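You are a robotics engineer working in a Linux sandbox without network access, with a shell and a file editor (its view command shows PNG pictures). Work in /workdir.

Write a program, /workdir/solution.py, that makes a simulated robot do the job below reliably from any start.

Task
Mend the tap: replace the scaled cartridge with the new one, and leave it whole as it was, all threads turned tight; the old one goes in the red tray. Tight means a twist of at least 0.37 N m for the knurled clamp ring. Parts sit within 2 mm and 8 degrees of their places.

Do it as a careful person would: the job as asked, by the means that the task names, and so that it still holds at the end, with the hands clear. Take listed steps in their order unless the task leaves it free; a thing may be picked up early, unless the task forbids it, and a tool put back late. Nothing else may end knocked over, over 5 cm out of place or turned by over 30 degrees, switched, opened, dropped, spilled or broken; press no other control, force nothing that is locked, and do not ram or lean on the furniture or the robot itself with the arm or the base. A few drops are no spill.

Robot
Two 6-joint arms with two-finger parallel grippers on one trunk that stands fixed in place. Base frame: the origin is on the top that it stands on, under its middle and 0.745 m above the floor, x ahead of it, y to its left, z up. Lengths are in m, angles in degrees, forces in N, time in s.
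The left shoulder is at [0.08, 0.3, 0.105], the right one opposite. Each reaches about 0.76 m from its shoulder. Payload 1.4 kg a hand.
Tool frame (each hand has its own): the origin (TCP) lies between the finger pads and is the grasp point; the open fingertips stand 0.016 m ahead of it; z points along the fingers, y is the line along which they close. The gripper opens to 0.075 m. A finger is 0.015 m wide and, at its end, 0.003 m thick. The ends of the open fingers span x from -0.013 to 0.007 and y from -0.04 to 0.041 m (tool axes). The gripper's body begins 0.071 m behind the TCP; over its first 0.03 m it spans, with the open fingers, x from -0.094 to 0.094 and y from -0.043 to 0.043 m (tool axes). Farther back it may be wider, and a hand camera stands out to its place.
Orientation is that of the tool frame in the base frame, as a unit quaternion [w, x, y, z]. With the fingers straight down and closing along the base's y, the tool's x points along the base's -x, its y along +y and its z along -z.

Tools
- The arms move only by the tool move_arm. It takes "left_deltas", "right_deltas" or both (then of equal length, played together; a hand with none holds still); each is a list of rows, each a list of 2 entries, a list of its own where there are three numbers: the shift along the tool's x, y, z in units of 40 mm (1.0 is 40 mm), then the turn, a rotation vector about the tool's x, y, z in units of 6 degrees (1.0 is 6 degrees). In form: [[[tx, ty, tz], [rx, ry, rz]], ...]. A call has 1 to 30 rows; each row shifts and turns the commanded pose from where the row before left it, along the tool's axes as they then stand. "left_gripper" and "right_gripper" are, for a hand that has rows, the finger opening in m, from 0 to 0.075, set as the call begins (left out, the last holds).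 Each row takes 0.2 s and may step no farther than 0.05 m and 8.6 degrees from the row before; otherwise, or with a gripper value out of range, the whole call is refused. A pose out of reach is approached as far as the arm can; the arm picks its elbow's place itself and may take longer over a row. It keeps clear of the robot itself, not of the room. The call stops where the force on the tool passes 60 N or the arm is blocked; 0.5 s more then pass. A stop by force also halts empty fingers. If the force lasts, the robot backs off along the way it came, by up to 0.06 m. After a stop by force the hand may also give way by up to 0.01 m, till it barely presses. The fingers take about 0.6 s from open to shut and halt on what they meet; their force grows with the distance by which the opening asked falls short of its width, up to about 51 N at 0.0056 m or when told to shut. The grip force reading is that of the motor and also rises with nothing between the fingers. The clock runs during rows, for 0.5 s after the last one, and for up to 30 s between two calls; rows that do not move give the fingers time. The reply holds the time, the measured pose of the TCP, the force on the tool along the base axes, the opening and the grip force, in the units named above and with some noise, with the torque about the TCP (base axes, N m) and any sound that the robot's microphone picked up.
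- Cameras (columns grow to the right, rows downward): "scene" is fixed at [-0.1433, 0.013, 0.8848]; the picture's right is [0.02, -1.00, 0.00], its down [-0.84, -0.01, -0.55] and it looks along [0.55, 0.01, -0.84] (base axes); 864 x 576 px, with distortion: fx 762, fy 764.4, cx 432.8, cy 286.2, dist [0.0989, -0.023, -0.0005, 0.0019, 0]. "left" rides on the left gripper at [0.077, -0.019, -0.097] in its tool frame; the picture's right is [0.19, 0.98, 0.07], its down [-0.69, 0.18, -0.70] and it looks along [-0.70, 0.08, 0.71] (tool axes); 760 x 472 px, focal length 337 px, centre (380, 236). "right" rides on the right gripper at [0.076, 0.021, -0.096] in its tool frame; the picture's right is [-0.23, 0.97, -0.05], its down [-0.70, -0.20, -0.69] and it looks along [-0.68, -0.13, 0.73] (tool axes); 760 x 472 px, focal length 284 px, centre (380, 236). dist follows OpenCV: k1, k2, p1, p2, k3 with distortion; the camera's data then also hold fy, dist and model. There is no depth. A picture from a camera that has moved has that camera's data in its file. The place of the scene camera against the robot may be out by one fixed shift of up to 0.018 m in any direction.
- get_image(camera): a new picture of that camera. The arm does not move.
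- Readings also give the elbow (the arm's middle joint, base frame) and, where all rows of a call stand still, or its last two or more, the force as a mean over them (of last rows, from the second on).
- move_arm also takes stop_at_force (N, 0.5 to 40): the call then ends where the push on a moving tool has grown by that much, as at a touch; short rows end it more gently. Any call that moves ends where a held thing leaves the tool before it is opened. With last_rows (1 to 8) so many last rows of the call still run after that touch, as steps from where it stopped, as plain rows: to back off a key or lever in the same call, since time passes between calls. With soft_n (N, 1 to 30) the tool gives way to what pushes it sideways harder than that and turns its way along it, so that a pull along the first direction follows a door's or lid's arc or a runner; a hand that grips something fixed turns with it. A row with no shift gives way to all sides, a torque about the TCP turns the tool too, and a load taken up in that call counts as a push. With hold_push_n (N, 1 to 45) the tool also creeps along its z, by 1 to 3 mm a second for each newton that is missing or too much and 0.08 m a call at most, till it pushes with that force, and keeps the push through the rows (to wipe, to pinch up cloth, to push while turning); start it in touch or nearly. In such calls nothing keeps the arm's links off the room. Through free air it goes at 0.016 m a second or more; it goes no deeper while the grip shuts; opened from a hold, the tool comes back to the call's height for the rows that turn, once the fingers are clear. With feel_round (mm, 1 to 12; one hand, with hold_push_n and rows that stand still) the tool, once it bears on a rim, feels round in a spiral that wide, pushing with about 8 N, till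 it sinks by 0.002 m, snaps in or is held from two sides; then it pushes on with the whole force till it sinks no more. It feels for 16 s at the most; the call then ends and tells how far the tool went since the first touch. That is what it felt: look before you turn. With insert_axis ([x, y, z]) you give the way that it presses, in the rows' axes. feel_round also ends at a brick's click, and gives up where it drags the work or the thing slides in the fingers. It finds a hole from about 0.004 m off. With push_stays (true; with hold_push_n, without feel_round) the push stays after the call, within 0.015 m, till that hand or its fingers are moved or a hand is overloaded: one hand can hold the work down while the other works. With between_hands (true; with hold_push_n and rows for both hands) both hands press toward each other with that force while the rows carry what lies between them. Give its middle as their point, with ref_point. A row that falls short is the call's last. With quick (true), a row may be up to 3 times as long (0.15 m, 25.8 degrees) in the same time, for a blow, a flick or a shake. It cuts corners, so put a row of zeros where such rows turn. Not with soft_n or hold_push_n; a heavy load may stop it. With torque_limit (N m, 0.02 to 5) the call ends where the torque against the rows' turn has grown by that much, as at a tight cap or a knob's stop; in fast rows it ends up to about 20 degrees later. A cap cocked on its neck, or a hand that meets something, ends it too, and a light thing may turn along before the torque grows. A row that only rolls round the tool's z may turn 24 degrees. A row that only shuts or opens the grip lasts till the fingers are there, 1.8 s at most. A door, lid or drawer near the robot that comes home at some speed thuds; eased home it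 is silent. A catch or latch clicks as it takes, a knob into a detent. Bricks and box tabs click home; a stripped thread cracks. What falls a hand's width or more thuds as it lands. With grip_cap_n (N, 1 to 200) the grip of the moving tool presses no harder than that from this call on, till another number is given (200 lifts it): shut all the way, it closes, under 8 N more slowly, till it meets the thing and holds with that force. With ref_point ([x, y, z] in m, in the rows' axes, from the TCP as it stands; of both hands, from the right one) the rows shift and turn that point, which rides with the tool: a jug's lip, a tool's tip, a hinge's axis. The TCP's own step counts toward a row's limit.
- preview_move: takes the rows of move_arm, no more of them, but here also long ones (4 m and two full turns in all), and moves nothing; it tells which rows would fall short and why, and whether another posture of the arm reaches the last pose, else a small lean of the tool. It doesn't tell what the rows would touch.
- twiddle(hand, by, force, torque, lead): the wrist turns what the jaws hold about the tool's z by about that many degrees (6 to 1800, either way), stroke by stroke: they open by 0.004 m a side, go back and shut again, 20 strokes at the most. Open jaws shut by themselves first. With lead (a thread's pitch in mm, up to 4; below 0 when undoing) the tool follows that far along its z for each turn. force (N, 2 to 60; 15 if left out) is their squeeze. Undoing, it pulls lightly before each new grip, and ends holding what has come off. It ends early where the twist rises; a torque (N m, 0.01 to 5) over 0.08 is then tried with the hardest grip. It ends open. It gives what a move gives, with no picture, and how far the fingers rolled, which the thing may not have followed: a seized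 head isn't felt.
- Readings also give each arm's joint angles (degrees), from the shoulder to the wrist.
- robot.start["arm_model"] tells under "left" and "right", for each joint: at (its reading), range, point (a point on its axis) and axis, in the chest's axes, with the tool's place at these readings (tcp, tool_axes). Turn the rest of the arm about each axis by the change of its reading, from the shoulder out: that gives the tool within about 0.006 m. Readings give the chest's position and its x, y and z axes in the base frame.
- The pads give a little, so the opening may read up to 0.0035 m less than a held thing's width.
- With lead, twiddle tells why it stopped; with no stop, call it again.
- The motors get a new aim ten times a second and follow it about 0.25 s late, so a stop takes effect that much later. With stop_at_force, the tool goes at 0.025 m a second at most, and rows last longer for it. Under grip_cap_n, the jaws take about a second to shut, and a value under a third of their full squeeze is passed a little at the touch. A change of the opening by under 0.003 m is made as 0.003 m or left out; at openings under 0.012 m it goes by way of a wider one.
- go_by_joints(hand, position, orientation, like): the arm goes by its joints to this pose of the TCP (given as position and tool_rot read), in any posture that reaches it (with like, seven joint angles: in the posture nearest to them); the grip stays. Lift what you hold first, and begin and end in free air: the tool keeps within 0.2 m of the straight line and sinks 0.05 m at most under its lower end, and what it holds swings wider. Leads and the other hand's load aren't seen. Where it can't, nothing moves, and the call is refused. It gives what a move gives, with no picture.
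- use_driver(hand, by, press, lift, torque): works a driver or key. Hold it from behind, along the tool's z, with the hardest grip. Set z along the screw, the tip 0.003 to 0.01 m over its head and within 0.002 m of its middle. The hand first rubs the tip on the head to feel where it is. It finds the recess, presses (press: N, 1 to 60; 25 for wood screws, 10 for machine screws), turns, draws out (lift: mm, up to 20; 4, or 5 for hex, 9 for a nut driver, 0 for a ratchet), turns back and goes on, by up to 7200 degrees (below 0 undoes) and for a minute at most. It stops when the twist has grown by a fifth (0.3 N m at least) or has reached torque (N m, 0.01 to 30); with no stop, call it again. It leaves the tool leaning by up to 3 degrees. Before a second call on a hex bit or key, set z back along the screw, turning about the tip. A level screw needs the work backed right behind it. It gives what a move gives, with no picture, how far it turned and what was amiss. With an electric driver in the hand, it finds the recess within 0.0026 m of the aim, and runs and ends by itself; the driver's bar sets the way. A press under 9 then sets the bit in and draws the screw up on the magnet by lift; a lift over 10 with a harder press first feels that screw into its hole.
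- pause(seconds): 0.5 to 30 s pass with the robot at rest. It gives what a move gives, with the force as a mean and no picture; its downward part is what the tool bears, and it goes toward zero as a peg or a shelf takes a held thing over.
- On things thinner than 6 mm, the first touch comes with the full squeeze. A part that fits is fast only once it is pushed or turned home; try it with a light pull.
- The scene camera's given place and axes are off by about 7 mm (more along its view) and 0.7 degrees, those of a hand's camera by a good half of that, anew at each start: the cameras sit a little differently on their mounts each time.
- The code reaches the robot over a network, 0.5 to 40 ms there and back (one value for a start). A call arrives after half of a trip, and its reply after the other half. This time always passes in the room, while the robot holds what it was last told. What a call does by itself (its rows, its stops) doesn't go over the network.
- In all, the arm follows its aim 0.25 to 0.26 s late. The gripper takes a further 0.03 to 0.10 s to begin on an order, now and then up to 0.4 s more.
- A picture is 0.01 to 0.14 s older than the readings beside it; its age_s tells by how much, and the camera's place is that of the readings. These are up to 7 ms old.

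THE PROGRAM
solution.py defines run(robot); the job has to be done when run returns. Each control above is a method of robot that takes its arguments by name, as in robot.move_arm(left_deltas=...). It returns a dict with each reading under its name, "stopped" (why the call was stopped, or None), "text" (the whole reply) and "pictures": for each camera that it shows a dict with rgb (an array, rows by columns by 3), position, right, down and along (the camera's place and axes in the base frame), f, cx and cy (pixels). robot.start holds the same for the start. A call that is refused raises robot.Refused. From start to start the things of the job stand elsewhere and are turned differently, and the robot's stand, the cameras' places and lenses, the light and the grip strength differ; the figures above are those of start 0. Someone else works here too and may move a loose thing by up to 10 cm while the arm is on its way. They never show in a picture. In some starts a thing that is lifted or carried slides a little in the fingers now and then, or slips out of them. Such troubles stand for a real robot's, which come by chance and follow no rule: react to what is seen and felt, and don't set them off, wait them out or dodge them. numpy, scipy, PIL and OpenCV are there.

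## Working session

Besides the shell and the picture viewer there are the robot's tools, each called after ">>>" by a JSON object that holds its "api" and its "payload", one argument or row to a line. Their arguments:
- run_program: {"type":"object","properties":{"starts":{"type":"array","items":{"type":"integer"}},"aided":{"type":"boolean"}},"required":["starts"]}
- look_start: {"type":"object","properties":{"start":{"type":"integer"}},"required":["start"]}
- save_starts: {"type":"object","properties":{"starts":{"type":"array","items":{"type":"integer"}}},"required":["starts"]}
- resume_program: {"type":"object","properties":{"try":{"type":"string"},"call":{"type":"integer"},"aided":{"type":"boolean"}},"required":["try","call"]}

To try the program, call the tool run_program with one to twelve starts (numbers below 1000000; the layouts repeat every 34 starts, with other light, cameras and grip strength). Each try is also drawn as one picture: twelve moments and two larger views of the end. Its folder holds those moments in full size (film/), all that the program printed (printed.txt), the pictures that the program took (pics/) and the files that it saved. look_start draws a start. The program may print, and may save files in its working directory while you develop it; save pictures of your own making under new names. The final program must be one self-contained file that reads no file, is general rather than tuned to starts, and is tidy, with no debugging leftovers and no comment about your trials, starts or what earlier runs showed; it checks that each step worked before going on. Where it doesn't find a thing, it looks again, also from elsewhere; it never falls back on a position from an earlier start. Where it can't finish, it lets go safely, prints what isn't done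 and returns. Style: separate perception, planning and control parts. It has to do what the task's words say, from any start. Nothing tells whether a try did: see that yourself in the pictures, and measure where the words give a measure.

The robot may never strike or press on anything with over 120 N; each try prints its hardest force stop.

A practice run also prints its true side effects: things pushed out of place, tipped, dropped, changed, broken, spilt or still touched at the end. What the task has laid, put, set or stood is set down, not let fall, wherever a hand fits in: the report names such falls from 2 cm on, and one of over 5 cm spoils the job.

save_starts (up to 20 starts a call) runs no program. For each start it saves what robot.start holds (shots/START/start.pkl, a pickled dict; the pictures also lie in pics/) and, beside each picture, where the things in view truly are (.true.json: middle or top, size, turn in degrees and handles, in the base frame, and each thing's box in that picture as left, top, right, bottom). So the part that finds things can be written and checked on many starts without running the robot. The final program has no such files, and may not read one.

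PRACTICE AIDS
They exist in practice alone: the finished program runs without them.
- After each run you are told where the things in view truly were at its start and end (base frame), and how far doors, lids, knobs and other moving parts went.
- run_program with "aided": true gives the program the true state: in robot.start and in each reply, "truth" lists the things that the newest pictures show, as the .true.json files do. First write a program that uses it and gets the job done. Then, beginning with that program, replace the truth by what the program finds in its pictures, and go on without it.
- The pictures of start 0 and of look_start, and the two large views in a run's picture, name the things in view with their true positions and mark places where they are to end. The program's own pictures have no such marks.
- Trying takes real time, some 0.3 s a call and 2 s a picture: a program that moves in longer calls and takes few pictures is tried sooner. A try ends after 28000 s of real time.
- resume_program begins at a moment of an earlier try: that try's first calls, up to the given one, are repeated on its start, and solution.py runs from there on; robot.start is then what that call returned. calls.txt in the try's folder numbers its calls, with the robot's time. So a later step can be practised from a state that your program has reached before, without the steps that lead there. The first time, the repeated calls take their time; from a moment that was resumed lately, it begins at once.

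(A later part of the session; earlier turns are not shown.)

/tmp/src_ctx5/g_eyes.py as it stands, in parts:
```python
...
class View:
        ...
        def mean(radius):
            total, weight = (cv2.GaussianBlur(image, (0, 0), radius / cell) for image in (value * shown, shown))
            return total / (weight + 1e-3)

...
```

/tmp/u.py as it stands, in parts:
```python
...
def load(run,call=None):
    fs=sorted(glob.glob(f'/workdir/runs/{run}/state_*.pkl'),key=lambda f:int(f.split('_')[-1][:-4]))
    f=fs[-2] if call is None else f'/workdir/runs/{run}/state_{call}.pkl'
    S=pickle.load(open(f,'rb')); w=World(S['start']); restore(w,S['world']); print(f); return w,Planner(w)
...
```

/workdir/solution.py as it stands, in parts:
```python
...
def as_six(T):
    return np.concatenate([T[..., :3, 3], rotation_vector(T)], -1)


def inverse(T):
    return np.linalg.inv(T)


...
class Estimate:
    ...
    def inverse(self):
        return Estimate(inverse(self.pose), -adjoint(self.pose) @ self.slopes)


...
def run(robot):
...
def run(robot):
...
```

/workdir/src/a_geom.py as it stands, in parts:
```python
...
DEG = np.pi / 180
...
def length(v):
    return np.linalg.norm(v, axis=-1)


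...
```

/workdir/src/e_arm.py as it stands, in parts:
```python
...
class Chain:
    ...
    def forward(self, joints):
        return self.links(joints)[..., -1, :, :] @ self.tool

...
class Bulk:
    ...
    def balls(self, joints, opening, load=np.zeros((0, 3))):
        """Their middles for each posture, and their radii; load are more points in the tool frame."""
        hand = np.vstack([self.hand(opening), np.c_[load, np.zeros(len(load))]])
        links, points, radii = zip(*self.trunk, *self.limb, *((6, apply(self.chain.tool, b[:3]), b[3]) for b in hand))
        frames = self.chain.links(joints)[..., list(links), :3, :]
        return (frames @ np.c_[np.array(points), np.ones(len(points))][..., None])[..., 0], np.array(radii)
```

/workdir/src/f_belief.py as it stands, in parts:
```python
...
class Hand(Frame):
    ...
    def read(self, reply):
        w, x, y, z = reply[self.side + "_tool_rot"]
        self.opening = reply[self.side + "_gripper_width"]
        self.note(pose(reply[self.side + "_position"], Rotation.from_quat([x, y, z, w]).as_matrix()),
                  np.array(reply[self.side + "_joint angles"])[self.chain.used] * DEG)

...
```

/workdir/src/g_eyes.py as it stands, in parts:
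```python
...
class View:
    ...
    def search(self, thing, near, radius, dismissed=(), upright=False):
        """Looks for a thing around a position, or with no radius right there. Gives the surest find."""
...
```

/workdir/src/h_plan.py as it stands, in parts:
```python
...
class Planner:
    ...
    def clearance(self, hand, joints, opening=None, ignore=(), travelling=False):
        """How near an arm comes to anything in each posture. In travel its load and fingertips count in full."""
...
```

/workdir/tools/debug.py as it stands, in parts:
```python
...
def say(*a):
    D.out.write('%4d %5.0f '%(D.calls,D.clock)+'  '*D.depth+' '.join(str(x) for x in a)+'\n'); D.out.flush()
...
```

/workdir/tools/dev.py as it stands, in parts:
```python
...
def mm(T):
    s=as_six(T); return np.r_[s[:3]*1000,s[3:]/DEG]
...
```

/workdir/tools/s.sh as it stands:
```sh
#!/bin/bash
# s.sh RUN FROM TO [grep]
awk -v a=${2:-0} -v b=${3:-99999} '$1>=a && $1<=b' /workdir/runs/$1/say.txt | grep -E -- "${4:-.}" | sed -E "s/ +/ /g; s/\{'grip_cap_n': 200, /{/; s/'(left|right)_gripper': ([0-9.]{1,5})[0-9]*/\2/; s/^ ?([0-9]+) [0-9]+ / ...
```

```bash
cd /workdir && cat src/g_eyes.py
```

```text
# ======================================================================================
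# Perception, part 3: following and finding things in one picture
# ======================================================================================

class View:
    """One picture, read with the help of what is believed, and adding to it."""
    ENOUGH_POINTS, PLENTY_OF_POINTS, SURE = 40, 80, 0.29

    def __init__(self, world, name, data):
        self.world, self.camera, self.picture, self.confirmed = world, world.cameras[name], Picture(data), set()
        hand = self.camera.parent
        if hand:
            hand.note(self.picture.given @ inverse(hand.given_mount), hand.joints)

    def shape(self, thing):
        """The solids of a thing and of its seated parts, with their poses in its frame."""
        return [(solid, member.within(thing)) for member in self.world.members(thing) for solid in member.model.solids]

    def others(self, thing):
        """The solids of everything else that is known, with their poses in the camera frame."""
        from_base, members = inverse(self.camera.place), self.world.members(thing)
        solids = [(solid, from_base @ other.place) for other in self.world.things
                  if other not in members and self.world.known(other) for solid in other.model.bulk]
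        for hand in self.world.hands:
            solids += [(solid, from_base @ hand.place) for solid in hand_solids(hand.opening)]
            balls = list(zip(*hand.balls()))
            balls = balls[:len(hand.bulk.trunk)] if hand.camera is self.camera else balls
            solids += [(Ball(middle, radius), from_base) for middle, radius in balls if radius > 10 * MM]
        return solids

    def screens(self, thing, T, spare=0.05):
        """The solids that may hide a thing which is at T in the camera frame."""
        def cone(solid, place):
            middle = apply(place @ solid.frame, solid.centre)
            return unit(middle), np.arcsin(min(solid.radius / length(middle), 1))

        rays, widths = map(np.array, zip(*(cone(solid, T @ own) for solid, own in self.shape(thing))))
        return [screen for screen, (ray, width) in ((screen, cone(*screen)) for screen in self.others(thing))
                if (np.arccos(np.clip(rays @ ray, -1, 1)) < widths + width + spare).any()]

    def scene(self, thing, T):
        shape, screens = self.shape(thing), self.screens(thing, T)
        return Scene(self.picture, lambda numbers: [(solid, T @ nudge(numbers) @ own) for solid, own in shape], screens)

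    def prior(self, thing, seen):
        """The doubt about where a thing is seen, with what the model and the lens may be off by."""
        distance, roughness = length(seen.pose[:3, 3]) / MM, thing.model.roughness
        along_ray = swing(UP, inverse(seen.pose)[:3, 3])
        shifts = np.array([0.0007, 0.0007, 0.004]) * distance
        turns = 0.15 + 0.1 * distance / (thing.model.size / MM + 30)
        return self.world.filter.spread(seen) + doubt(shifts * roughness, turns * roughness, along_ray)

    def check_mount(self):
        """Finds how a hand's camera sits, from the fingers in its picture."""
        seen = self.camera.parent.seen_from(self.camera)
        solids, prior = hand_solids(self.camera.parent.opening, 1.0), self.world.filter.spread(seen) + doubt(0.15, 0.1)
        fit = best_fit(Scene(self.picture, lambda numbers: [(s, seen.pose @ nudge(numbers)) for s in solids]), prior)
        if fit.support > 0.25:
            self.world.filter.update(seen, prior, fit.numbers, fit.covariance)

    def upset(self, thing):
        """How a thing may have been moved unseen: by a slide in the fingers, or by a push on the table."""
        if thing.parent in self.world.hands:
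            return doubt((3, 0.3, 4), (1, 7, 1.5), inverse(thing.pose))
        if thing.parent is self.world.tap:
            return doubt((1, 1, 4), 3)
        return doubt((9, 9, 2), (1, 1, 7), pose(matrix=thing.place[:3, :3].T))

    def follow(self, thing, needed=0.28):
        """Refines a thing's pose. Tells whether it is there, or None if too little of it would show."""
        seen = thing.seen_from(self.camera)
        scene, prior, upset = self.scene(thing, seen.pose), self.prior(thing, seen), self.upset(thing)
        shown = len(scene.outline(np.zeros(6)).index)
        if shown < self.ENOUGH_POINTS:
            return None
        fit, moved = best_fit(scene, prior, 2), best_fit(scene, prior + upset)
        was_moved = moved.merit > 1.15 * fit.merit + 4 and moved.support > 1.1 * fit.support
        if shown < self.PLENTY_OF_POINTS and (was_moved or fit.support < needed):
            return None
        if was_moved:
            fit, prior = moved, prior + upset
        if fit.support < needed:
            return False
        if was_moved:
            thing.loosen(upset)
        self.world.filter.update(seen, prior, fit.numbers, fit.covariance)
        self.confirmed.add(thing)
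        return True

    def unexplained(self, thing):
        """The same view, without the arms and without the edges of the known things other than this one."""
        for other in self.world.things:
            if other.parent is self.world.table and other is not thing and other not in self.confirmed:
                self.follow(other)
        from_base, view = inverse(self.camera.place), copy.copy(self)
        balls = [(apply(T, solid.centre), solid.radius + 6 * MM) for solid, T in self.others(thing)
                 if isinstance(solid, Ball)]
        for other in filter(self.world.known, self.world.things):
            if other not in self.world.members(thing):
                outline = Outline(self.picture, [(solid, from_base @ other.place) for solid in other.model.solids])
                balls += [(point, min(1 + other.model.roughness, 5.5) * MM) for point in outline.points]
        view.picture = self.picture.without(*map(np.array, zip(*balls)))
        return view

    def hints(self, thing, clue, near, radius, dismissed, count=4):
        """Positions on the table where the picture has a patch like the clue that no known thing explains."""
        (colour, size, middle), cell = clue, 4 * MM
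        x, y = np.meshgrid(np.arange(0.0, 0.72, cell), np.arange(-0.5, 0.76, cell), indexing="ij")
        grid = np.dstack([x, y, 0 * x + self.world.table.position[2]])
        distance = length((grid - near)[..., :2])
        if isinstance(thing.model, Part):
            grid[..., 2] = self.world.floor(grid)
        points = apply(inverse(self.camera.place), grid + UP * middle[2])
        pixels = self.picture.project(points)
        shown = self.picture.shows(pixels) & (points[..., 2] > 0.03) & (distance < radius + size + 0.1)
        if isinstance(thing.model, Part):
            height = self.camera.position[2] - grid[shown][:, 2:] - 2 * MM
            shown[shown] = ~hidden(points[shown] * height / (height - middle[2] + 2 * MM), self.others(thing))
            shown = ndimage.binary_erosion(shown)
        if colour:
            value = tint(self.picture.sample(pixels), colour)
        else:
            value = length(self.picture.sample(pixels, self.picture.field(None, 1.5)))

        def blurred(image, radius):
            return cv2.GaussianBlur((image * shown).astype(np.float32), (0, 0), radius / cell)

        around = blurred(value, size + 0.04) / (blurred(1.0, size + 0.04) + 1e-3)
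        contrast = blurred(value - around, 0.55 * size) / np.sqrt(blurred(1.0, 0.55 * size) + 0.05)
        peaks = (contrast == ndimage.maximum_filter(contrast, int(1.5 * size / cell) + 3)) & (contrast > 0.015)
        peaks &= np.all([distance < radius, *(length((grid - spot)[..., :2]) > 1.2 * size for spot in dismissed),
                         *(FOOTPLATE.distance(grid - hand.chain.foot) > 0.5 * size for hand in self.world.hands)], 0)
        return list(grid[peaks][np.argsort(-(contrast * np.exp(-2 * (distance / radius) ** 2))[peaks])[:count]])

    def scan(self, thing, clue, hint, attitudes):
        """For each attitude, the pose around a hint at which the thing's outline lies best on edges, with its score."""
        (_, size, middle), from_base, eye = clue, inverse(self.camera.place), self.camera.position
        ray, span = hint + UP * middle[2] - eye, 0.7 * size + 8 * MM
        pixel = length(ray) / self.picture.focal[0]
        steps = np.linspace(-span, span, int(np.clip(span / pixel / 1.4, 7, 25)))
        blur = max(2.0, round((steps[1] - steps[0]) / pixel * 0.7))
        moves = np.array([(x, y, 0) for x in steps for y in steps])
        shape, screens, found = self.shape(thing), self.screens(thing, from_base @ pose(hint)), []
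        for attitude in attitudes:
            place = attitude @ pose(-middle)
            place = pose(eye + ray * (hint[2] - thing.model.lowest(place) - eye[2]) / ray[2]) @ place
            outline = Outline(self.picture, [(solid, from_base @ place @ own) for solid, own in shape], screens)
            chosen = np.arange(len(outline.index))[::len(outline.index) // 130 + 1]
            if len(outline.index) >= self.ENOUGH_POINTS:
                pixels = self.picture.project(outline.points[chosen] + (moves @ from_base[:3, :3].T)[:, None])
                scores = outline.all_round(outline.rough_scores(pixels, chosen, blur) * blur, chosen)
                found.append((scores.max() * len(chosen) / (len(chosen) + 20), pose(moves[scores.argmax()]) @ place))
        return sorted(found, key=lambda item: -item[0])

    def judge(self, thing, guess):
        """Fits a thing around a guess. Gives how sure that find is, its pose, and how many edges it explains."""
        standing = tilt(guess) < DEG
        self.world.stand(thing, guess, doubt((4, 4, 1.5), (0.3, 0.3, 6)) if standing else doubt(6, 10))
        seen = thing.seen_from(self.camera)
        near_ray = doubt((4, 4, 40), 20, swing(UP, inverse(seen.pose)[:3, 3]))
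        scene = self.scene(thing, seen.pose)
        fit = best_fit(scene, inverse(inverse(self.prior(thing, seen)) + inverse(near_ray)), 2)
        whole = sum(len(rows) for rows in edge_rows(scene.solids(fit.numbers))) * 0.25
        sureness = fit.all_round * min(1, fit.count / whole) ** 0.5
        if standing:
            return sureness, guess @ turn(z=fit.numbers[5]), fit.merit
        return 0.93 * sureness, guess @ nudge(fit.numbers), fit.merit

    def search(self, thing, near, radius, dismissed=(), upright=False):
        """Looks for a thing around a position, or with no radius right there. Gives the surest find."""
        model, world, before, loose = thing.model, self.world, thing.place, isinstance(thing.model, Part)
        if radius > 2 * model.size:
            leads = [(clue, hint) for clue in model.clues for hint in self.hints(thing, clue, near, radius, dismissed)]
        else:
            steps, floor = {-0.6 * radius, 0, 0.6 * radius}, world.floor(near) if loose else world.table.position[2]
            leads = [(model.clues[0], np.r_[near[:2] + (x, y), floor]) for x in steps for y in steps]
        finds = [(0.0, before, 0.0)]
        for level, each, most in ((True, 2, 7), (False, 6, 10))[:2 - upright]:
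            attitudes = [attitude for attitude in model.attitudes() if (tilt(attitude) < DEG) == level]
            guesses = [guess for lead in leads for guess in self.scan(thing, *lead, attitudes)[:each]]
            finds += [self.judge(thing, guess) for _, guess in sorted(guesses, key=lambda item: -item[0])[:most]]
        if loose and not upright:
            best, spins = max(finds, key=lambda find: find[0])[1], range(-60, 61, 12) if model.period else [0]
            finds += [self.judge(thing, best @ turn(z=spin * DEG)) for spin in spins]
        thing.parent, thing.pose = None, before
        enough = np.inf if loose else max(self.SURE, 0.72 * max(find[0] for find in finds))
        return max(finds, key=lambda find: (min(find[0], enough), find[2]))[:2]

    def spot(self, thing, near, radius, **options):
        """Searches for a thing, notes where it is, and tells whether it was found."""
        world = self.world
        sureness, place = self.unexplained(thing).search(thing, near, radius, **options)
        if sureness < self.SURE:
            return False
        world.stand(thing, place, doubt(8, 6) if tilt(place) > DEG else doubt((20, 20, 0.7), (0.2, 0.2, 6)))
        if not self.follow(thing):
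            thing.lose()
        return world.known(thing)

    def spot_leaflet(self):
        """The leaflet, which the arms have to keep clear of, stands behind the tap and the spares."""
        leaflet, fronts = self.world.leaflet, np.array([self.world.tap.position, self.world.grey_tray.position])
        if self.spot(leaflet, fronts.mean(0) + [0.23, 0, 0], 0.22):
            if apply(inverse(leaflet.place), fronts)[:, 1].max() > -0.11:
                leaflet.lose()

    def spot_on_tap(self, part):
        """Tells whether a lost part hangs on the tap, and if so notes how."""
        tap, before, view, finds = self.world.tap, part.place, self.unexplained(part), []
        for perch, slack in part.model.perches(heading(part.within(tap))):
            part.attach(tap, perch, doubt((slack, slack, 3), 1 + 2 * slack, pose(part.model.middle)))
            seen = part.seen_from(self.camera)
            fit = best_fit(view.scene(part, seen.pose), self.prior(part, seen), 2)
            finds.append((fit.all_round * fit.count / (fit.count + 15), part.pose @ nudge(fit.numbers)))
        sureness, there = max(finds, key=lambda find: find[0])
        part.attach(tap, there, doubt(2, 3))
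        if sureness < self.SURE or not self.follow(part):
            part.parent, part.pose = None, before
        return self.world.known(part)

    def key_scores(self, part, headings):
        """How well the picture bears out each heading of a standing cartridge, by its stem and its lug."""
        T = part.within(self.camera)
        body, *marks = part.model.solids
        screens, scores = self.screens(part, T) + [(body, T)], []
        for angle in headings - heading(part.place):
            outline = Outline(self.picture, [(solid, T @ turn(z=angle)) for solid in marks], screens)
            if not len(outline.index):
                return np.zeros(len(headings))
            outline.search(3)
            agreement = np.minimum((outline.score * np.exp(-0.5 * (outline.found / 1.3) ** 2)).max(1), 1)
            scores.append(np.sum(agreement - 0.25))
        return np.array(scores)
```

```bash
cd /workdir && grep -E '^ +10[679] ' runs/039_start119/say.txt | cut -c1-500; cat > /tmp/st.py <<'E'
import re,glob,numpy as np
rows=[]
for f in sorted(glob.glob('/workdir/runs/03[59]_*/say.txt')+glob.glob('/workdir/runs/026_*/say.txt')+glob.glob('/workdir/runs/031_*/say.txt')):
    last=None
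    for l in open(f):
        m=re.search(r'see (\w) ([a-z ]+?) (True|None|False) (\S*) n(\d+) d\[(.*?)\] (held\[.*?\] )?ontap\[(.*?)\] TRUE\[(.*?)\]',l)
        if not m: continue
        e=np.array(m[8].split(),float)[:3]-np.array(m[9].split(),float)[:3]
        if m[1]=='l': last=(m[2],e,int(l.split()[0]))
        elif m[1]=='r' and last and last[0]==m[2] and int(l.split()[0])==last[2]+1 and m[7]:
            rows.append((f.split('/')[-2],last[2],m[2],m[3],int(m[5]),last[1],e,m[4]))
for name in ('new cartridge','clamp ring','dome','lever'):
  for lab,c in (('none',lambda r:r[3]!='True'),('n<80',lambda r:r[3]=='True' and r[4]<80),('n<120',lambda r:r[3]=='True' and 80<=r[4]<120),('more',lambda r:r[3]=='True' and r[4]>=120)):
    R=[r for r in rows if r[2]==name and c(r)]
    if R: print(name,lab,len(R),'before',np.sqrt(np.mean([r[5]**2 for r in R],0)).round(2),'after',np.sqrt(np.mean([r[6]**2 for r in R],0)).round(2),'max',np.abs([r[5] for r in R]).max(0).round(1),np.abs([r[6] for r in R]).max(0).round(1))
for r in rows:
    if np.abs(r[6]).max()>2.2: print(r[0],r[1],r[2],r[3],r[4],r[5].round(1),r[6].round(1),r[7])
E
python3 /tmp/st.py
```

```text
 106   186         . move l 14  [226.3 57.7 199.7] w49.2 g58 F [3 -2 2] Tz-0.05  
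 107   186         !! REFUSED go_by_joints it found no way there; nothing moved
 109   189         . move l 5  [145.5 45.2 76.0] w49.2 g58 F [1 -1 -0] Tz-0.03  
```

```bash
cd /workdir && grep -m3 'see r new' runs/039_start119/say.txt | cut -c1-300; sed -n 90,140p tools/debug.py; cat src/e_arm.py
```

```text
  11    26     see r new cartridge True 0.67/0.67 n304 d[1.1 -1.8 -0.4 0.0 0.1 -0.4]  err[-7 7 -4 -1]
 166   261         see r new cartridge None  n0 d[0.0 -0.0 -0.0 -0.0 -0.0 -0.0]  held[23.6 0.2 63.0 -0.2 22.1 -0.0] ontap[-3.8 0.5 50.6 0.2 0.0 -0.5] TRUE[-4 -0 51 0 0 -0]
 170   263         see r new cartridge True 0.64/0.51 n76 d[-0.6 1.2 -3.6 1.0 0.3 0.1]  held[23.4 0.3 63.7 -0.3 21.5 -0.1] ontap[-0.9 2.2 35.6 0.5 0.2 0.2] TRUE[-1 0 39 0 0 -0]
            ('ontap'+six(shift(z=-h.model.seat)@h.within(w.tap)@turn(z=0 if h.model.period else -heading(h.within(w.tap))))) if h and length(h.within(w.tap)[:2,3])<0.02 else '')
Arm.bear=bear
_send=Arm.send
def send(self,aims,*a,**k):
    rec=dict(side=self.side,aim0=self.aim.copy(),q0=self.hand.joints.copy(),aims=np.array(aims),by=[f.name for f in traceback.extract_stack()[-9:-1] if f.name!='g'],held=nm(self.world.held_by(self.hand) or ''),sag=self.sag.copy())
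    try: return _send(self,aims,*a,**k)
    finally: pickle.dump(dict(rec,q=self.hand.joints.copy(),call=D.calls,F=self.reply[self.side+'_wrist_force'],T=self.reply[self.side+'_wrist_torque']),D.moves); D.moves.flush()
Arm.send=send
_init=Job.__init__
def init(self,robot):
    _init(self,robot); D.job=self
    if RESUME:
        restore(self.world,RESUME['world']); vars(self).update(RESUME['job'])
        for a,d in zip(self.arms,RESUME['arms']): vars(a).update(d); a.take(robot.r.start)
Job.__init__=init
_steps=Job.steps
def steps(self):
    s=_steps(self)
    return (eval(FIRST,globals(),dict(j=self,w=self.world)) if FIRST else [])+s[SKIP:LAST]
Job.steps=steps
_run=run
def run(robot):
    global RESUME
    RESUME=pickle.loads(zlib.decompress(base64.b64decode(RESUME))) if isinstance(RESUME,str) else RESUME
    D.out=open('say.txt','w'); D.looks=open('looks.pkl','wb'); D.moves=open('moves.pkl','wb'); D.calls=RESUME['calls'] if RESUME else 0; D.truth=robot.start.get('truth')
    D.rng=np.random.default_rng(int(abs(sum(robot.start['pictures']['scene']['position']))*1e6)+D.calls if robot.start.get('pictures',{}).get('scene') else D.calls)
    start=RESUME['start'] if RESUME else robot.start
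    D.start=dict(start,pictures={c:dict(p,rgb=np.zeros((4,4,3),np.uint8)) for c,p in start['pictures'].items()})
    pickle.dump(start,D.looks); t0=time.process_time()
    try: _run(Proxy(robot,start))
    except Exception: say('!! CRASH',traceback.format_exc()); print(traceback.format_exc()[-500:])
    dump(); say('END cpu %.0f'%(time.process_time()-t0))


# ======================================================================================
# Kinematics of one arm; joint angles and poses may come in stacks
# ======================================================================================

class Chain:
    """The six joints of an arm, from the model that the robot gives."""

    def __init__(self, start, side):
        model = start["arm_model"][side]
        self.used = [k for k, (low, high) in enumerate(model["range"]) if high > low]
        chest = pose(start["chest position"], np.array(start["chest axes"], float).T)
        self.home = np.array(model["at"])[self.used] * DEG
        self.low, self.high = np.array(model["range"])[self.used].T * DEG
        self.points = apply(chest, np.array(model["point"])[self.used])
        self.axes = unit(np.array(model["axis"])[self.used] @ chest[:3, :3].T)
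        self.tool = chest @ pose(model["tcp"], Rotation.from_matrix(np.array(model["tool_axes"]).T).as_matrix())
        self.foot = self.points[0] * [1, 1, 0]
        self.twists = np.zeros((6, 4, 4))
        for twist, point, axis in zip(self.twists, self.points, self.axes):
            twist[:3] = np.c_[skew(axis), np.cross(point, axis)]

    def links(self, joints):
        """How the base and each link have moved from the posture in which the model is given."""
        angles = np.moveaxis(joints - self.home, -1, 0)[..., None, None]
        frames = [np.eye(4) + 0 * angles[0]]
        for twist, angle in zip(self.twists, angles):
            frames.append(frames[-1] @ (np.eye(4) + np.sin(angle) * twist + (1 - np.cos(angle)) * (twist @ twist)))
        return np.stack(frames, -3)

    def forward(self, joints):
        return self.links(joints)[..., -1, :, :] @ self.tool

    def slopes(self, joints):
        """The tool's pose, and how it shifts and turns along the base axes with each joint."""
        frames = self.links(joints)
        tool, turns = frames[..., -1, :, :] @ self.tool, frames[..., :6, :3, :3]
        axes = (turns @ self.axes[..., None])[..., 0]
        arms = tool[..., None, :3, 3] - (turns @ self.points[..., None])[..., 0] - frames[..., :6, :3, 3]
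        return tool, np.concatenate([np.cross(axes, arms), axes], -1).swapaxes(-1, -2)

    def solve(self, targets, near=None, spare=0.0, strictness=0.15):
        """The joint angles that come nearest to a stack of poses, and by how far each falls short."""
        targets = np.reshape(targets, (-1, 4, 4))
        joints = np.zeros((len(targets), 6)) + ([0, 0.1, 1.8, 0.8, np.pi / 2, 0] if near is None else near)
        if near is None:
            away = bearing(targets[:, :3, 3] - self.foot) - bearing(self.tool[:3, 3] - self.foot)
            joints[:, 0] = self.home[0] + away * self.axes[0, 2]
        weights = np.repeat([1, strictness], 3)
        for _ in range(40):
            tool, slopes = self.slopes(joints)
            error = np.c_[(targets - tool)[:, :3, 3], rotation_vector(targets @ inverse(tool))] * weights
            slopes = slopes * weights[:, None]
            pull = (error[:, None] @ slopes)[:, 0]
            free = ~np.where(pull > 0, joints >= self.high - spare, joints <= self.low + spare)
            slopes = slopes * free[:, None]
            step = np.linalg.solve(slopes.swapaxes(1, 2) @ slopes + 1e-6 * np.eye(6), (pull * free)[..., None])[..., 0]
            if np.abs(step).max() < 1e-5:
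                break
            step /= np.maximum(1, np.abs(step).max(1, keepdims=True) / 0.3)
            joints = np.clip(joints + step, self.low + spare, self.high - spare)
        return joints, length(error)

    def margin(self, joints):
        """How far the nearest joint is from its end."""
        return np.minimum(joints - self.low, self.high - joints).min(-1)


class Bulk:
    """Balls that cover an arm, from the base to the fingers."""

    def __init__(self, chain, camera):
        self.chain, self.camera = chain, camera / MM
        shoulder, elbow, wrist = chain.points[1:4]
        self.trunk = [(0, chain.foot + UP * z, 0.04) for z in (0.03, 0.07)]
        self.trunk += [(2, shoulder + share * (elbow - shoulder), 0.036) for share in (0, 0.17, 0.34, 0.51, 0.7)]
        self.limb = [(3, elbow + share * (wrist - elbow), 0.05 - 0.012 * share) for share in np.linspace(0, 1, 6)]
        self.limb += [(4, apply(chain.tool, point), 0.035) for point in ((-0.108, 0, -0.165), (-0.085, 0, -0.21))]
        self.first_of_hand = len(self.trunk) + len(self.limb)

    def hand(self, opening):
        """Rows of x, y, z and radius in the tool frame."""
        rows = [(-43, 0, -165, 35), (-43, 0, -120, 35), (*self.camera + (6, 0, -7), 21),
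                (*self.camera * (0.45, 0.6, 1.15), 12)]
        for side, half in ((-1, -opening / MM / 2), (1, opening / MM / 2)):
            rows += [(x, side * 27, -88, 19) for x in (-78, -46, -12)]
            rows += [(x, half + side * y, z, r) for x, y, z, r in (
                (0, 17, -62, 16), (-44, 17, -62, 16), (-1, 10, -36, 9), (-42, 10, -36, 9),
                (3, 4, -12, 4), (-24, 4, -12, 4), (2, 1.5, 11, 2))]
        return np.array(rows) * MM

    def balls(self, joints, opening, load=np.zeros((0, 3))):
        """Their middles for each posture, and their radii; load are more points in the tool frame."""
        hand = np.vstack([self.hand(opening), np.c_[load, np.zeros(len(load))]])
        links, points, radii = zip(*self.trunk, *self.limb, *((6, apply(self.chain.tool, b[:3]), b[3]) for b in hand))
        frames = self.chain.links(joints)[..., list(links), :3, :]
        return (frames @ np.c_[np.array(points), np.ones(len(points))][..., None])[..., 0], np.array(radii)
```

```bash
cd /workdir && export OMP_NUM_THREADS=1 OPENBLAS_NUM_THREADS=1 && sed -i 's/n(\\d+) d\\\[(.\*?)\\\] (held/n(\\d+) d\\[(.*?)\\] +(held/' /tmp/st.py && python3 /tmp/st.py; cat > /tmp/v.py <<'E'
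__name__='x'
exec(open('/tmp/u.py').read())
w,p=load('039_start119',108)
f=open('/workdir/runs/039_start119/moves.pkl','rb')
while True:
    try: m=pickle.load(f)
    except EOFError: break
    if m['call'] in (108,109):
        h=w.left
        print(m['call'],(m['q0']/DEG).round(0),(m['q']/DEG).round(0))
        c=p.clearance(h,m['aims'],None,travelling=True)
        om,orad=w.right.balls(); mm,r=h.balls(m['aims'])
        d=(length(mm[:,:,None]-om)-r[:,None]-orad)
        for a,cc,dd in zip(m['aims'],c,d): print((a/DEG).round(0),(h.chain.forward(a)[:3,3]*1000).round(),round(cc*1000),round(dd.min()*1000),np.unravel_index(dd.argmin(),dd.shape))
print((w.right.joints/DEG).round(),w.left.chain.low/DEG,w.left.chain.high/DEG,w.left.offsets/DEG,w.right.offsets/DEG)
E
python3 /tmp/v.py; ls runs/039_start119/pics | sed -n 1,400p | grep -E '^(10[0-9]|11[0-7])'
```

```text
new cartridge none 26 before [1.18 0.83 1.02] after [1.25 0.93 1.15] max [3.7 1.6 2. ] [3.7 1.9 2.7]
new cartridge n<80 50 before [0.96 1.01 1.13] after [1.1  1.16 2.31] max [2.8 2.6 3.9] [3.5 2.6 8.6]
new cartridge n<120 22 before [0.95 0.95 1.11] after [1.04 0.87 1.76] max [2.2 2.9 1.8] [2.4 2.1 2.8]
new cartridge more 1 before [0.7 1.1 1.3] after [1.3 0.9 1.1] max [0.7 1.1 1.3] [1.3 0.9 1.1]
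clamp ring none 38 before [0.87 0.58 0.61] after [0.89 0.62 0.65] max [1.9 1.4 1.5] [1.9 1.4 2. ]
clamp ring n<80 14 before [1.13 0.61 0.8 ] after [1.12 0.63 0.74] max [2.1 1.1 1.6] [2.2 1.  2.3]
clamp ring n<120 6 before [0.65 0.61 0.61] after [0.86 0.33 0.37] max [1.2 1.  1.1] [1.4 0.8 0.6]
clamp ring more 44 before [0.56 0.54 0.57] after [0.63 0.66 0.57] max [1.2 1.2 1.2] [1.4 1.5 1.6]
dome none 60 before [0.79 0.72 1.69] after [0.87 0.76 1.73] max [2.2 1.7 3.8] [2.8 1.7 3.8]
dome n<80 16 before [0.83 1.1  2.14] after [0.74 1.09 2.37] max [1.6 2.2 3.5] [1.3 2.5 4.1]
dome n<120 21 before [0.95 0.84 2.58] after [1.   0.83 2.75] max [2.  1.7 3.8] [2.1 2.  4.1]
dome more 18 before [0.97 0.66 2.  ] after [1.16 0.78 2.12] max [1.7 1.2 3.7] [2.6 1.5 4. ]
lever none 135 before [0.95 2.25 1.95] after [0.95 2.26 1.96] max [2.3 5.6 7. ] [2.4 5.6 7. ]
026_start16 306 dome True 113 [-0.4 -0.6  3.5] [-0.3 -0.5  4.1] 0.58/0.59
026_start16 333 lever None 0 [ 1.   2.5 -1.1] [ 1.   2.5 -1.1] 
026_start17 161 new cartridge True 42 [ 0.2  1.9 -1.5] [-0.6  2.5 -2.9] 0.43/0.43
026_start17 428 dome None 0 [-0.2  1.7  2.5] [-0.2  1.7  2.5] 
026_start17 440 dome True 38 [-1.1 -0.9  3.5] [-1.1 -1.3  4.1] 0.54/0.31
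026_start17 494 lever None 0 [-2.1  0.9  2.3] [-2.1  0.9  2.3] 
026_start18 168 new cartridge True 84 [ 0.6 -1.6  0.7] [ 0.2 -1.9  2.8] 0.54/0.53
026_start18 299 dome True 99 [-0.4 -0.8  3.8] [-0.1 -0.7  3.7] 0.51/0.52
026_start18 325 lever None 0 [1.5 2.5 1.5] [1.5 2.5 1.5] 
026_start18 332 lever None 0 [0.  1.  2.7] [0.  1.  2.7] 
026_start19 166 new cartridge True 86 [-1.7 -0.6  1.5] [-2.1 -0.9  2.5] 0.57/0.62
026_start19 169 new cartridge True 86 [-2.2 -0.2  1.1] [-2.4 -0.3  1.8] 0.60/0.62
026_start19 309 dome True 131 [-1.4 -1.   3.2] [-2.6 -0.9  3. ] 0.55/0.55
026_start20 312 dome True 114 [-0.7 -0.6  3.7] [-0.7 -0.8  3.9] 0.48/0.48
026_start20 367 lever None 0 [0.9 2.5 0.4] [0.9 3.5 0.4] 
026_start20 372 lever None 0 [-0.3  0.7  3.1] [-0.3  0.7  3.1] 
026_start21 192 new cartridge True 51 [ 1.4  0.2 -1.3] [ 0.9 -1.3 -3.4] 0.22/0.65
026_start21 195 new cartridge True 65 [ 0.8  0.2 -2.3] [-3.4  0.7 -6.7] 0.13/0.42
026_start21 198 new cartridge True 58 [ 2.2  0.6 -3.9] [-3.5 -2.6 -8.6] 0.17/0.38
026_start21 394 dome None 0 [ 0.3 -1.7  3.4] [ 0.3 -1.7  3.4] 
026_start21 425 lever None 0 [-0.1  0.5  2.4] [-0.1  0.5  2.4] 
026_start23 287 dome None 0 [-1.4 -1.   3.3] [-1.4 -1.   3.3] 
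026_start23 333 lever None 0 [-0.8  2.7  0.4] [-0.8  2.7  0.4] 
031_start40 218 new cartridge True 70 [-0.9  0.9  0.7] [-0.9  1.5  2.6] 0.49/0.47
031_start40 376 dome True 102 [-1.1 -0.3  3.6] [-1.1 -0.4  3.6] 0.60/0.60
031_start41 369 dome True 99 [-1.2 -1.7  2.6] [-1.2 -2.   3.1] 0.55/0.55
031_start41 383 dome True 128 [-1.6  0.4  3. ] [-2.   0.4  3.3] 0.56/0.56
031_start41 409 lever None 0 [ 1.   2.3 -1.2] [ 1.   2.3 -1.2] 
031_start41 412 lever None 0 [-0.3  2.5 -1.5] [-0.3  2.5 -0.5] 
031_start41 426 lever None 0 [0.7 2.5 0.5] [0.7 2.5 0.5] 
031_start41 433 lever None 0 [0.1 3.9 4.9] [0.1 3.9 4.9] 
031_start43 434 dome None 0 [-1.9 -0.2  2.2] [-1.9 -0.2  2.2] 
031_start43 444 dome None 0 [-1.  -1.   2.4] [-1.  -1.   2.4] 
031_start43 451 dome None 0 [0.8 0.2 3. ] [0.8 0.2 3. ] 
031_start43 489 lever None 0 [-1.3  1.7  2.4] [-1.2  1.7  2.4] 
031_start45 481 dome True 103 [-1.4 -0.5  3.2] [-1.1 -0.5  3. ] 0.52/0.52
031_start46 276 new cartridge None 0 [3.7 1.3 1.2] [3.7 1.3 1.2] 
031_start46 283 new cartridge None 0 [-2.3  0.3  1.3] [-2.3  0.3  1.3] 
031_start46 324 clamp ring True 42 [1.6 0.4 1.5] [1.1 0.1 2.3] 0.42/0.43
031_start46 420 dome True 44 [-0.4 -2.2  3.5] [-0.5 -2.5  4. ] 0.55/0.55
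031_start46 462 lever None 0 [-0.2  2.   2.5] [-0.2  2.   2.5] 
031_start46 472 lever None 0 [-0.8 -0.3  3. ] [-0.8 -0.3  3. ] 
035_start102 294 dome True 134 [-1.3 -0.5  3.4] [-1.8 -0.5  3.4] 0.51/0.52
035_start102 321 lever None 0 [-1.2  3.7 -0.9] [-1.3  3.7 -0.9] 
035_start102 324 lever None 0 [-1.6  4.2 -1. ] [-1.6  4.2 -1. ] 
035_start102 331 lever None 0 [-2.3  4.2  0.1] [-2.3  4.2  0.1] 
035_start102 338 lever None 0 [0.1 3.8 0.3] [0.1 3.8 0.3] 
035_start102 345 lever None 0 [-1.3  5.6  3.9] [-1.3  5.6  3.9] 
035_start102 437 lever None 0 [-0.8  1.7  7. ] [-0.8  1.7  7. ] 
035_start103 345 dome True 52 [-1.  -0.7  2.8] [-1.2 -1.   3.4] 0.65/0.65
035_start104 334 dome None 0 [-0.7  0.5  3.2] [-0.7  0.5  3.2] 
035_start104 348 dome True 45 [-0.2  1.8  3. ] [0.  1.2 3.6] 0.69/0.69
035_start104 373 lever None 0 [-1.3  1.5  1.9] [-1.3  2.5  1.9] 
035_start104 379 lever None 0 [-1.7  2.   3.4] [-1.7  2.   3.4] 
035_start105 176 new cartridge True 76 [-0.7 -1.2  1.4] [-0.4 -1.8  2.2] 0.63/0.63
035_start105 313 dome True 54 [-0.5 -1.5  2.8] [-0.5 -1.6  3. ] 0.62/0.63
035_start106 168 new cartridge None 0 [ 0.1  0.7 -1.7] [-0.9  1.7 -2.7] 
035_start106 358 lever None 0 [-0.2  3.6  0.5] [-0.3  3.6  0.5] 
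035_start106 361 lever None 0 [ 0.5  3.6 -0.8] [ 0.5  3.6 -0.8] 
035_start106 367 lever None 0 [-1.4  2.6  3. ] [-1.4  2.6  3. ] 
035_start106 374 lever None 0 [2.1 3.6 0.2] [2.1 3.6 0.2] 
035_start106 381 lever None 0 [-0.3  4.8  4.8] [-0.3  4.8  4.8] 
035_start107 320 lever None 0 [ 0.7  2.9 -1.6] [ 0.7  2.9 -1.6] 
035_start116 197 new cartridge True 83 [ 0.8 -0.9  0.8] [-0.6 -1.2  2.7] 0.54/0.55
035_start116 357 lever None 0 [1.3 0.2 3.4] [1.3 0.2 3.4] 
035_start117 229 new cartridge True 89 [0.9 2.9 1.2] [0.9 2.1 2.5] 0.74/0.79
035_start117 362 dome True 111 [-1.2 -1.3  3.1] [-1.3 -1.3  3.2] 0.61/0.60
035_start117 398 lever None 0 [-1.7  0.1  2.7] [-1.7  0.1  2.7] 
035_start126 301 dome None 0 [-1.7 -1.3  3.6] [-1.7 -1.3  3.6] 
035_start126 323 lever None 0 [0.6 2.9 1.4] [0.6 2.9 1.4] 
035_start126 326 lever None 0 [0.8 2.3 0. ] [0.8 2.3 0. ] 
035_start127 180 new cartridge True 49 [1.9 2.6 1.1] [1.9 1.9 2.3] 0.83/0.83
035_start127 316 dome True 96 [-2.  -0.7  3.4] [-2.1 -1.1  3.8] 0.52/0.52
035_start128 293 dome None 0 [-1.3 -0.4  1.3] [-1.3 -0.4  2.3] 
035_start128 303 dome True 145 [-1.6 -1.2  3.7] [-1.5 -1.5  4. ] 0.58/0.58
035_start128 335 lever None 0 [-1.9 -0.7  2.8] [-2.  -0.7  2.8] 
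035_start129 300 dome True 120 [-0.6 -1.2  2.9] [-0.6 -1.4  3.1] 0.60/0.61
035_start129 376 lever None 0 [-0.4  3.2  0.8] [-0.4  3.2  0.8] 
035_start129 383 lever None 0 [-1.   0.9  3. ] [-1.   0.9  3. ] 
039_start108 428 dome True 109 [-1.2 -0.5  3.5] [-1.4 -0.6  3.8] 0.50/0.49
039_start108 455 lever None 0 [-0.2  1.8  2.9] [-0.2  1.8  2.9] 
039_start108 458 lever None 0 [0.2 1.1 2.5] [0.2 1.1 2.5] 
039_start110 341 lever None 0 [1.2 3.5 0.6] [1.3 3.5 0.6] 
039_start110 345 lever None 0 [ 1.6  4.3 -0.9] [ 1.6  4.3 -0.9] 
039_start110 352 lever None 0 [0.3 3.6 0.8] [0.3 3.6 0.8] 
039_start110 359 lever None 0 [2.3 3.5 1.5] [2.4 3.5 1.5] 
039_start110 366 lever None 0 [0.7 3.  5.6] [0.8 3.  5.6] 
039_start111 167 new cartridge None 0 [ 0.8 -0.7  0.3] [-2.6  0.8  1. ] 
039_start111 296 dome None 0 [-0.8 -0.1  1.1] [-2.8  1.6  1.1] 
039_start111 302 dome None 0 [-1.7 -0.4  3.8] [-1.8 -0.3  3.8] 
039_start111 309 dome None 0 [0.2 0.1 3.1] [0.1 0.2 3.1] 
039_start111 331 lever None 0 [-0.3  1.3  2.8] [-0.3  1.3  2.8] 
039_start111 334 lever None 0 [-0.2  2.8  2.4] [0.8 1.8 2.4] 
039_start111 341 lever None 0 [-2.3  1.7  2.9] [-2.3  1.7  2.9] 
039_start112 335 dome None 0 [ 0.  -0.9  3. ] [ 0.  -0.9  3. ] 
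039_start112 342 dome None 0 [ 0.9 -1.3  3. ] [ 0.9 -1.3  3. ] 
039_start112 364 lever None 0 [1.1 2.6 3.4] [1.1 2.6 3.4] 
039_start112 367 lever None 0 [2.2 2.3 1.2] [1.2 2.3 2.2] 
039_start113 339 dome True 64 [-0.9 -1.1  3.5] [-0.8 -1.   3.5] 0.55/0.60
039_start113 346 dome True 78 [1.6 0.2 2.6] [ 1.3 -0.2  3. ] 0.60/0.60
039_start113 371 lever None 0 [ 1.   3.9 -0.4] [ 1.   3.9 -0.4] 
039_start113 374 lever None 0 [ 0.   3.9 -1.2] [ 0.   3.9 -1.2] 
039_start113 377 lever None 0 [ 1.1  3.6 -1.7] [ 1.1  3.6 -1.7] 
039_start113 384 lever None 0 [-0.5  2.5  0.3] [-0.5  2.5  0.3] 
039_start113 391 lever None 0 [2.1 3.4 0.7] [2.1 3.4 0.7] 
039_start113 398 lever None 0 [0.1 3.  5. ] [0.1 3.  5. ] 
039_start114 322 dome True 109 [-1.  -1.7  3.3] [-1.5 -0.7  3.4] 0.56/0.56
039_start115 333 dome True 104 [-0.3 -1.3  1.7] [-0.5 -1.4  2.6] 0.56/0.60
039_start118 312 dome None 0 [-1.  -0.6  3.1] [-1.  -0.6  3.1] 
039_start118 356 lever None 0 [ 0.2  2.8 -0.8] [ 0.2  2.8 -0.8] 
039_start119 169 new cartridge True 76 [ 0.2  1.  -0.5] [ 0.1  2.2 -3.4] 0.64/0.51
039_start119 172 new cartridge True 75 [-0.7  1.5 -2.8] [-0.6  2.4 -5.6] 0.59/0.48
039_start120 160 new cartridge True 114 [-0.3 -0.2  1.8] [-0.5 -0.5  2.6] 0.55/0.55
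039_start120 294 dome True 128 [-1.7 -0.7  3.2] [-1.9 -0.9  3.5] 0.58/0.58
039_start120 336 lever None 0 [1.  4.7 0.8] [1.1 4.7 0.8] 
039_start120 339 lever None 0 [-0.1  4.1 -0.3] [-0.1  4.1 -0.3] 
039_start120 342 lever None 0 [ 1.2  4.2 -0.4] [ 1.2  4.2 -0.4] 
039_start120 349 lever None 0 [-0.8  3.   2.4] [-0.8  3.   2.4] 
039_start120 356 lever None 0 [2.1 4.2 1.7] [2.1 4.2 1.7] 
039_start120 363 lever None 0 [-1.   5.2  5.6] [-1.   5.2  5.6] 
039_start121 319 dome True 111 [-1.1 -1.4  3.5] [-1.  -1.3  3.4] 0.63/0.64
039_start121 342 lever None 0 [0.4 2.5 1. ] [0.4 2.6 1. ] 
039_start121 345 lever None 0 [0.8 1.5 2.7] [0.8 1.5 2.7] 
/workdir/runs/039_start119/state_108.pkl
108 [15. -0. 90. 69. 90. -1.] [55. -4. 91. 71. 93. 14.]
[15.  2. 81. 74. 89. -1.] [370. 217. 222.] 40 90 (np.int64(25), np.int64(13))
[15.  6. 67. 80. 89. -1.] [380. 214. 260.] 76 102 (np.int64(28), np.int64(13))
[16.  9. 57. 86. 89. -1.] [381. 204. 288.] 86 107 (np.int64(28), np.int64(13))
[23.  7. 63. 83. 90.  2.] [364. 170. 275.] 66 85 (np.int64(28), np.int64(14))
[29.  4. 69. 80. 91.  4.] [342. 139. 262.] 48 73 (np.int64(27), np.int64(14))
[36.  2. 75. 78. 91.  6.] [316. 112. 248.] 45 64 (np.int64(27), np.int64(12))
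[43. -0. 80. 75. 92.  9.] [287.  89. 233.] 40 52 (np.int64(25), np.int64(11))
[49. -3. 86. 73. 93. 11.] [256.  70. 218.] 38 52 (np.int64(25), np.int64(10))
[56. -5. 92. 70. 93. 14.] [222.  56. 201.] 32 50 (np.int64(38), np.int64(17))
[63. -7. 98. 67. 94. 16.] [187.  48. 183.] 45 57 (np.int64(19), np.int64(9))
[ 70. -10. 104.  65.  95.  19.] [151.  45. 165.] 44 76 (np.int64(29), np.int64(10))
[ 71. -10. 113.  56.  95.  19.] [147.  41. 128.] 39 65 (np.int64(13), np.int64(8))
[ 71. -10. 122.  47.  95.  19.] [146.  43.  88.] 39 52 (np.int64(33), np.int64(17))
[ 71.  -9. 126.  43.  95.  19.] [145.  45.  71.] 35 47 (np.int64(33), np.int64(17))
109 [55. -4. 91. 71. 93. 14.] [ 71. -10. 125.  44.  95.  19.]
[59. -5. 97. 67. 94. 15.] [209.  50. 180.] 26 43 (np.int64(38), np.int64(17))
[ 64.  -8. 106.  61.  94.  17.] [183.  45. 151.] 40 52 (np.int64(38), np.int64(17))
[ 69. -10. 114.  55.  95.  19.] [156.  44. 123.] 48 60 (np.int64(35), np.int64(17))
[ 71. -10. 122.  47.  95.  19.] [145.  45.  88.] 39 52 (np.int64(33), np.int64(17))
[ 71.  -9. 126.  43.  95.  19.] [145.  45.  70.] 35 47 (np.int64(33), np.int64(17))
[47. 45. 78. 16. 59. 58.] [-148.  -88.    2.  -88.    2. -118.] [173. 118. 175.  88. 178. 118.] [-0.04  0.27  1.25  4.01  0.86  1.69] [-0.31  0.42  1.22  3.26 -0.71 -2.56]
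106_left.json
106_left.png
114_left.json
114_left.png
```

```bash
cd /workdir && export OMP_NUM_THREADS=1 OPENBLAS_NUM_THREADS=1; cat > /tmp/v.py <<'E'
__name__='x'
exec(open('/tmp/u.py').read())
w,p=load('039_start119',108)
f=open('/workdir/runs/039_start119/moves.pkl','rb')
while True:
    try: m=pickle.load(f)
    except EOFError: break
    if m['side']=='right' and m['call']<106: R=m
    if m['call']==108:
        poses=w.left.chain.forward(np.vstack([m['aim0'],m['aims']]))
        rows=[[(s[:3]/0.04).tolist(),(s[3:]/(6*DEG)).tolist()] for s in np.round(as_six(inverse(poses[:-1])@poses[1:]),9)]
        open('/workdir/solution.py','w').write('def run(robot):\n    rows=%r\n    print(robot.preview_move(left_deltas=rows)["text"])\n    print(robot.move_arm(left_deltas=rows)["text"])\n'%rows)
        print((R['aims'][-1]/DEG).round(),(R['q']/DEG).round())
        for q in (R['aims'][-1],R['q']):
            om,orad=w.right.balls(q-w.right.offsets); mm,r=w.left.balls(m['aims']-w.left.offsets)
            d=(length(mm[:,:,None]-om)-r[:,None]-orad)
            print([(round(dd.min()*1000),*map(int,np.unravel_index(dd.argmin(),dd.shape))) for dd in d])
E
python3 /tmp/v.py; W=170 tools/s.sh 039_start120 335 375 'lever|bear' | cut -c1-170
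```

```text
/workdir/runs/039_start119/state_108.pkl
[47. 53. 83. 30. 73. 53.] [47. 45. 78. 17. 60. 58.]
[(137, 28, 14), (160, 28, 14), (175, 28, 14), (146, 28, 12), (115, 28, 11), (89, 28, 11), (72, 28, 10), (63, 27, 10), (58, 25, 9), (63, 19, 8), (72, 19, 8), (65, 29, 9), (61, 13, 8), (59, 13, 8)]
[(78, 27, 13), (87, 28, 13), (96, 28, 13), (72, 28, 14), (58, 28, 14), (52, 28, 12), (42, 27, 11), (39, 25, 10), (50, 19, 9), (50, 19, 9), (67, 29, 9), (64, 13, 8), (57, 13, 8), (58, 13, 9)]
336 see l lever 0.40/0.41 n262 d[0.2 0.7 -0.5 1.2 -0.3 -0.1] held[5.4 0.1 23.0 -0.1 20.8 -0.0] ontap[-2.0 1.7 20.8 0.4 0.5 -0.3] TRUE[-3 -3 20 0 0 -1]
337 see r lever None n0 d[0 0 0.0 0 0 -0.0] held[5.4 0.1 23.0 -0.1 20.8 -0.0] ontap[-1.9 1.7 20.8 0.4 0.5 -0.2] TRUE[-3 -3 20 0 0 -1]
339 see l lever 0.39/0.40 n262 d[0.0 0.1 0 0.1 0 -0.0] held[5.3 0.1 23.1 -0.2 20.8 -0.0] ontap[-2.1 0.1 15.7 0.1 0.4 -0.3] TRUE[-2 -4 16 0 0 -1]
340 see r lever None n0 d[0.0 0 0 0 0 -0.0] held[5.3 0.1 23.1 -0.2 20.8 -0.0] ontap[-2.1 0.1 15.7 0.1 0.4 -0.3] TRUE[-2 -4 16 0 0 -1]
342 see l lever 0.40/0.39 n262 d[0.0 0 0 0 0.0 -0.0] held[5.3 0.1 23.1 -0.2 20.7 -0.0] ontap[-1.8 -0.8 15.6 -0.2 0.6 -0.5] TRUE[-3 -5 16 0 0 -1]
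343 see r lever None n0 d[0 0 0.0 0 0.0 0.0] held[5.3 0.1 23.1 -0.2 20.7 -0.0] ontap[-1.8 -0.8 15.6 -0.2 0.6 -0.5] TRUE[-3 -5 16 0 0 -1]
345 >start_on lever 0
346 bear miss [-1.1 0.5 1.7 -0.1 -0.1 -0.3] ontap[-0.7 -0.9 12.2 0.1 -0.2 -0.2]
347 bear miss [-1.3 0 2.1 0.1 0.1 0.1] ontap[-0.4 -1.3 11.6 -0.1 0.1 0.1]
348 bear miss [0.5 0.9 0 0.2 0 -0.1] ontap[1.4 2.8 18.7 -3.4 3.7 -0.1]
349 see l lever 0.38/0.41 n263 d[0.0 0 0 0 0.0 0.0] held[5.3 0.1 23.1 -0.2 20.7 -0.0] ontap[2.2 2.0 18.4 -3.4 3.7 -0.3] TRUE[3 -1 16 0 0 -1]
350 see r lever None n0 d[0.0 0 0 0 0 0.0] held[5.3 0.1 23.1 -0.2 20.7 -0.0] ontap[2.2 2.0 18.4 -3.4 3.7 -0.3] TRUE[3 -1 16 0 0 -1]
351 bear miss [-1.3 0.1 0.7 0.2 0.4 0.1] ontap[1.5 0.8 13.1 -3.8 3.8 0.1]
352 bear miss [-4.3 2.0 2.7 0 0.4 -0.2] ontap[-4.1 -4.2 13.1 -3.9 3.7 -0.2]
353 bear miss [-3.9 0.9 5.0 -0.2 0.2 -0.1] ontap[-2.2 -3.5 12.4 -0.3 -0.1 -0.1]
354 bear miss [-3.5 1.0 4.6 -0.2 0.2 -0.1] ontap[-2.1 -3.0 12.0 -0.3 -0.1 -0.1]
355 bear miss [-1.1 0.2 -3.7 0.7 0.6 -0.1] ontap[-3.9 -1.1 14.7 -0.4 -4.2 -0.0]
356 see l lever 0.38/0.40 n261 d[0.0 0 0 0.1 0 0.0] held[5.2 0.1 23.2 -0.2 20.6 -0.0] ontap[-3.9 -0.8 13.7 -0.3 -4.0 -0.0] TRUE[-6 -5 12 0 0 -1]
357 see r lever None n0 d[0.0 0 0 0 0 0.0] held[5.2 0.1 23.2 -0.2 20.6 -0.0] ontap[-3.9 -0.8 13.7 -0.3 -4.0 -0.0] TRUE[-6 -5 12 0 0 -1]
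358 bear miss [-2.5 2.1 -0.7 0.4 0.7 -0.0] ontap[-6.0 -1.8 11.7 -0.5 -4.4 0.0]
359 bear miss [3.9 -13.2 4.2 -2.8 -1.2 -0.7] ontap[16.2 -0.7 14.2 0.1 -8.1 -0.7]
360 bear miss [4.5 -12.3 6.0 -3.0 -1.5 -0.7] ontap[14.8 0.3 13.0 0.4 -3.3 -0.7]
361 bear miss [4.5 -10.6 5.4 -2.7 -1.6 -0.6] ontap[13.0 1.0 12.4 0.6 -3.1 -0.6]
362 bear miss [-1.0 -0.6 -1.5 -0.1 0.3 0.1] ontap[2.3 -3.4 17.0 3.2 3.5 0.1]
363 see l lever 0.38/0.39 n262 d[0.0 0 0.0 0 0 -0.0] held[5.2 0.1 23.2 -0.2 20.6 -0.0] ontap[2.0 -2.8 16.6 3.3 3.6 -0.1] TRUE[3 -8 11 0 0 -1]
364 see r lever None n0 d[0.0 0 0.0 0 0 0.0] held[5.2 0.1 23.2 -0.2 20.6 -0.0] ontap[2.0 -2.8 16.6 3.3 3.6 -0.1] TRUE[3 -8 11 0 0 -1]
365 bear miss [-1.8 0.3 0 -0.1 0.2 0.0] ontap[1.2 -3.8 12.5 3.3 3.5 0.0]
366 bear miss [4.5 2.7 1.2 0.2 -1.1 0.4] ontap[-1.6 6.3 11.6 4.7 3.4 0.4]
367 bear miss [4.3 2.6 -7.3 1.1 -0.3 0.7] ontap[-1.2 5.0 0.1 0.6 0.9 0.7]
367 >push_home lever
368 bear miss [0.1 -0.6 -0.4 -0.4 0.2 0.1] ontap[-0.4 4.7 -0.4 0.3 0.6 0.8]
369 bear miss [-0.9 -2.0 -0.5 -0.4 0 -0.2] ontap[0.6 3.4 -0.9 0.5 0.4 0.5]
370 bear miss [-1.3 -2.1 -0.8 -0.2 0.5 -0.1] ontap[0.4 2.8 -1.7 0.1 0.8 0.6]
371 bear miss [-1.6 -1.0 -0.7 -0.5 0.1 -0.1] ontap[-0.6 3.0 -2.3 0.4 0.5 0.6]
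372 bear miss [-1.8 -0.9 -0.4 -0.3 0.6 -0.2] ontap[-0.8 2.8 -2.7 0 0.7 0.6]
372 >let_go_on_tap lever
```

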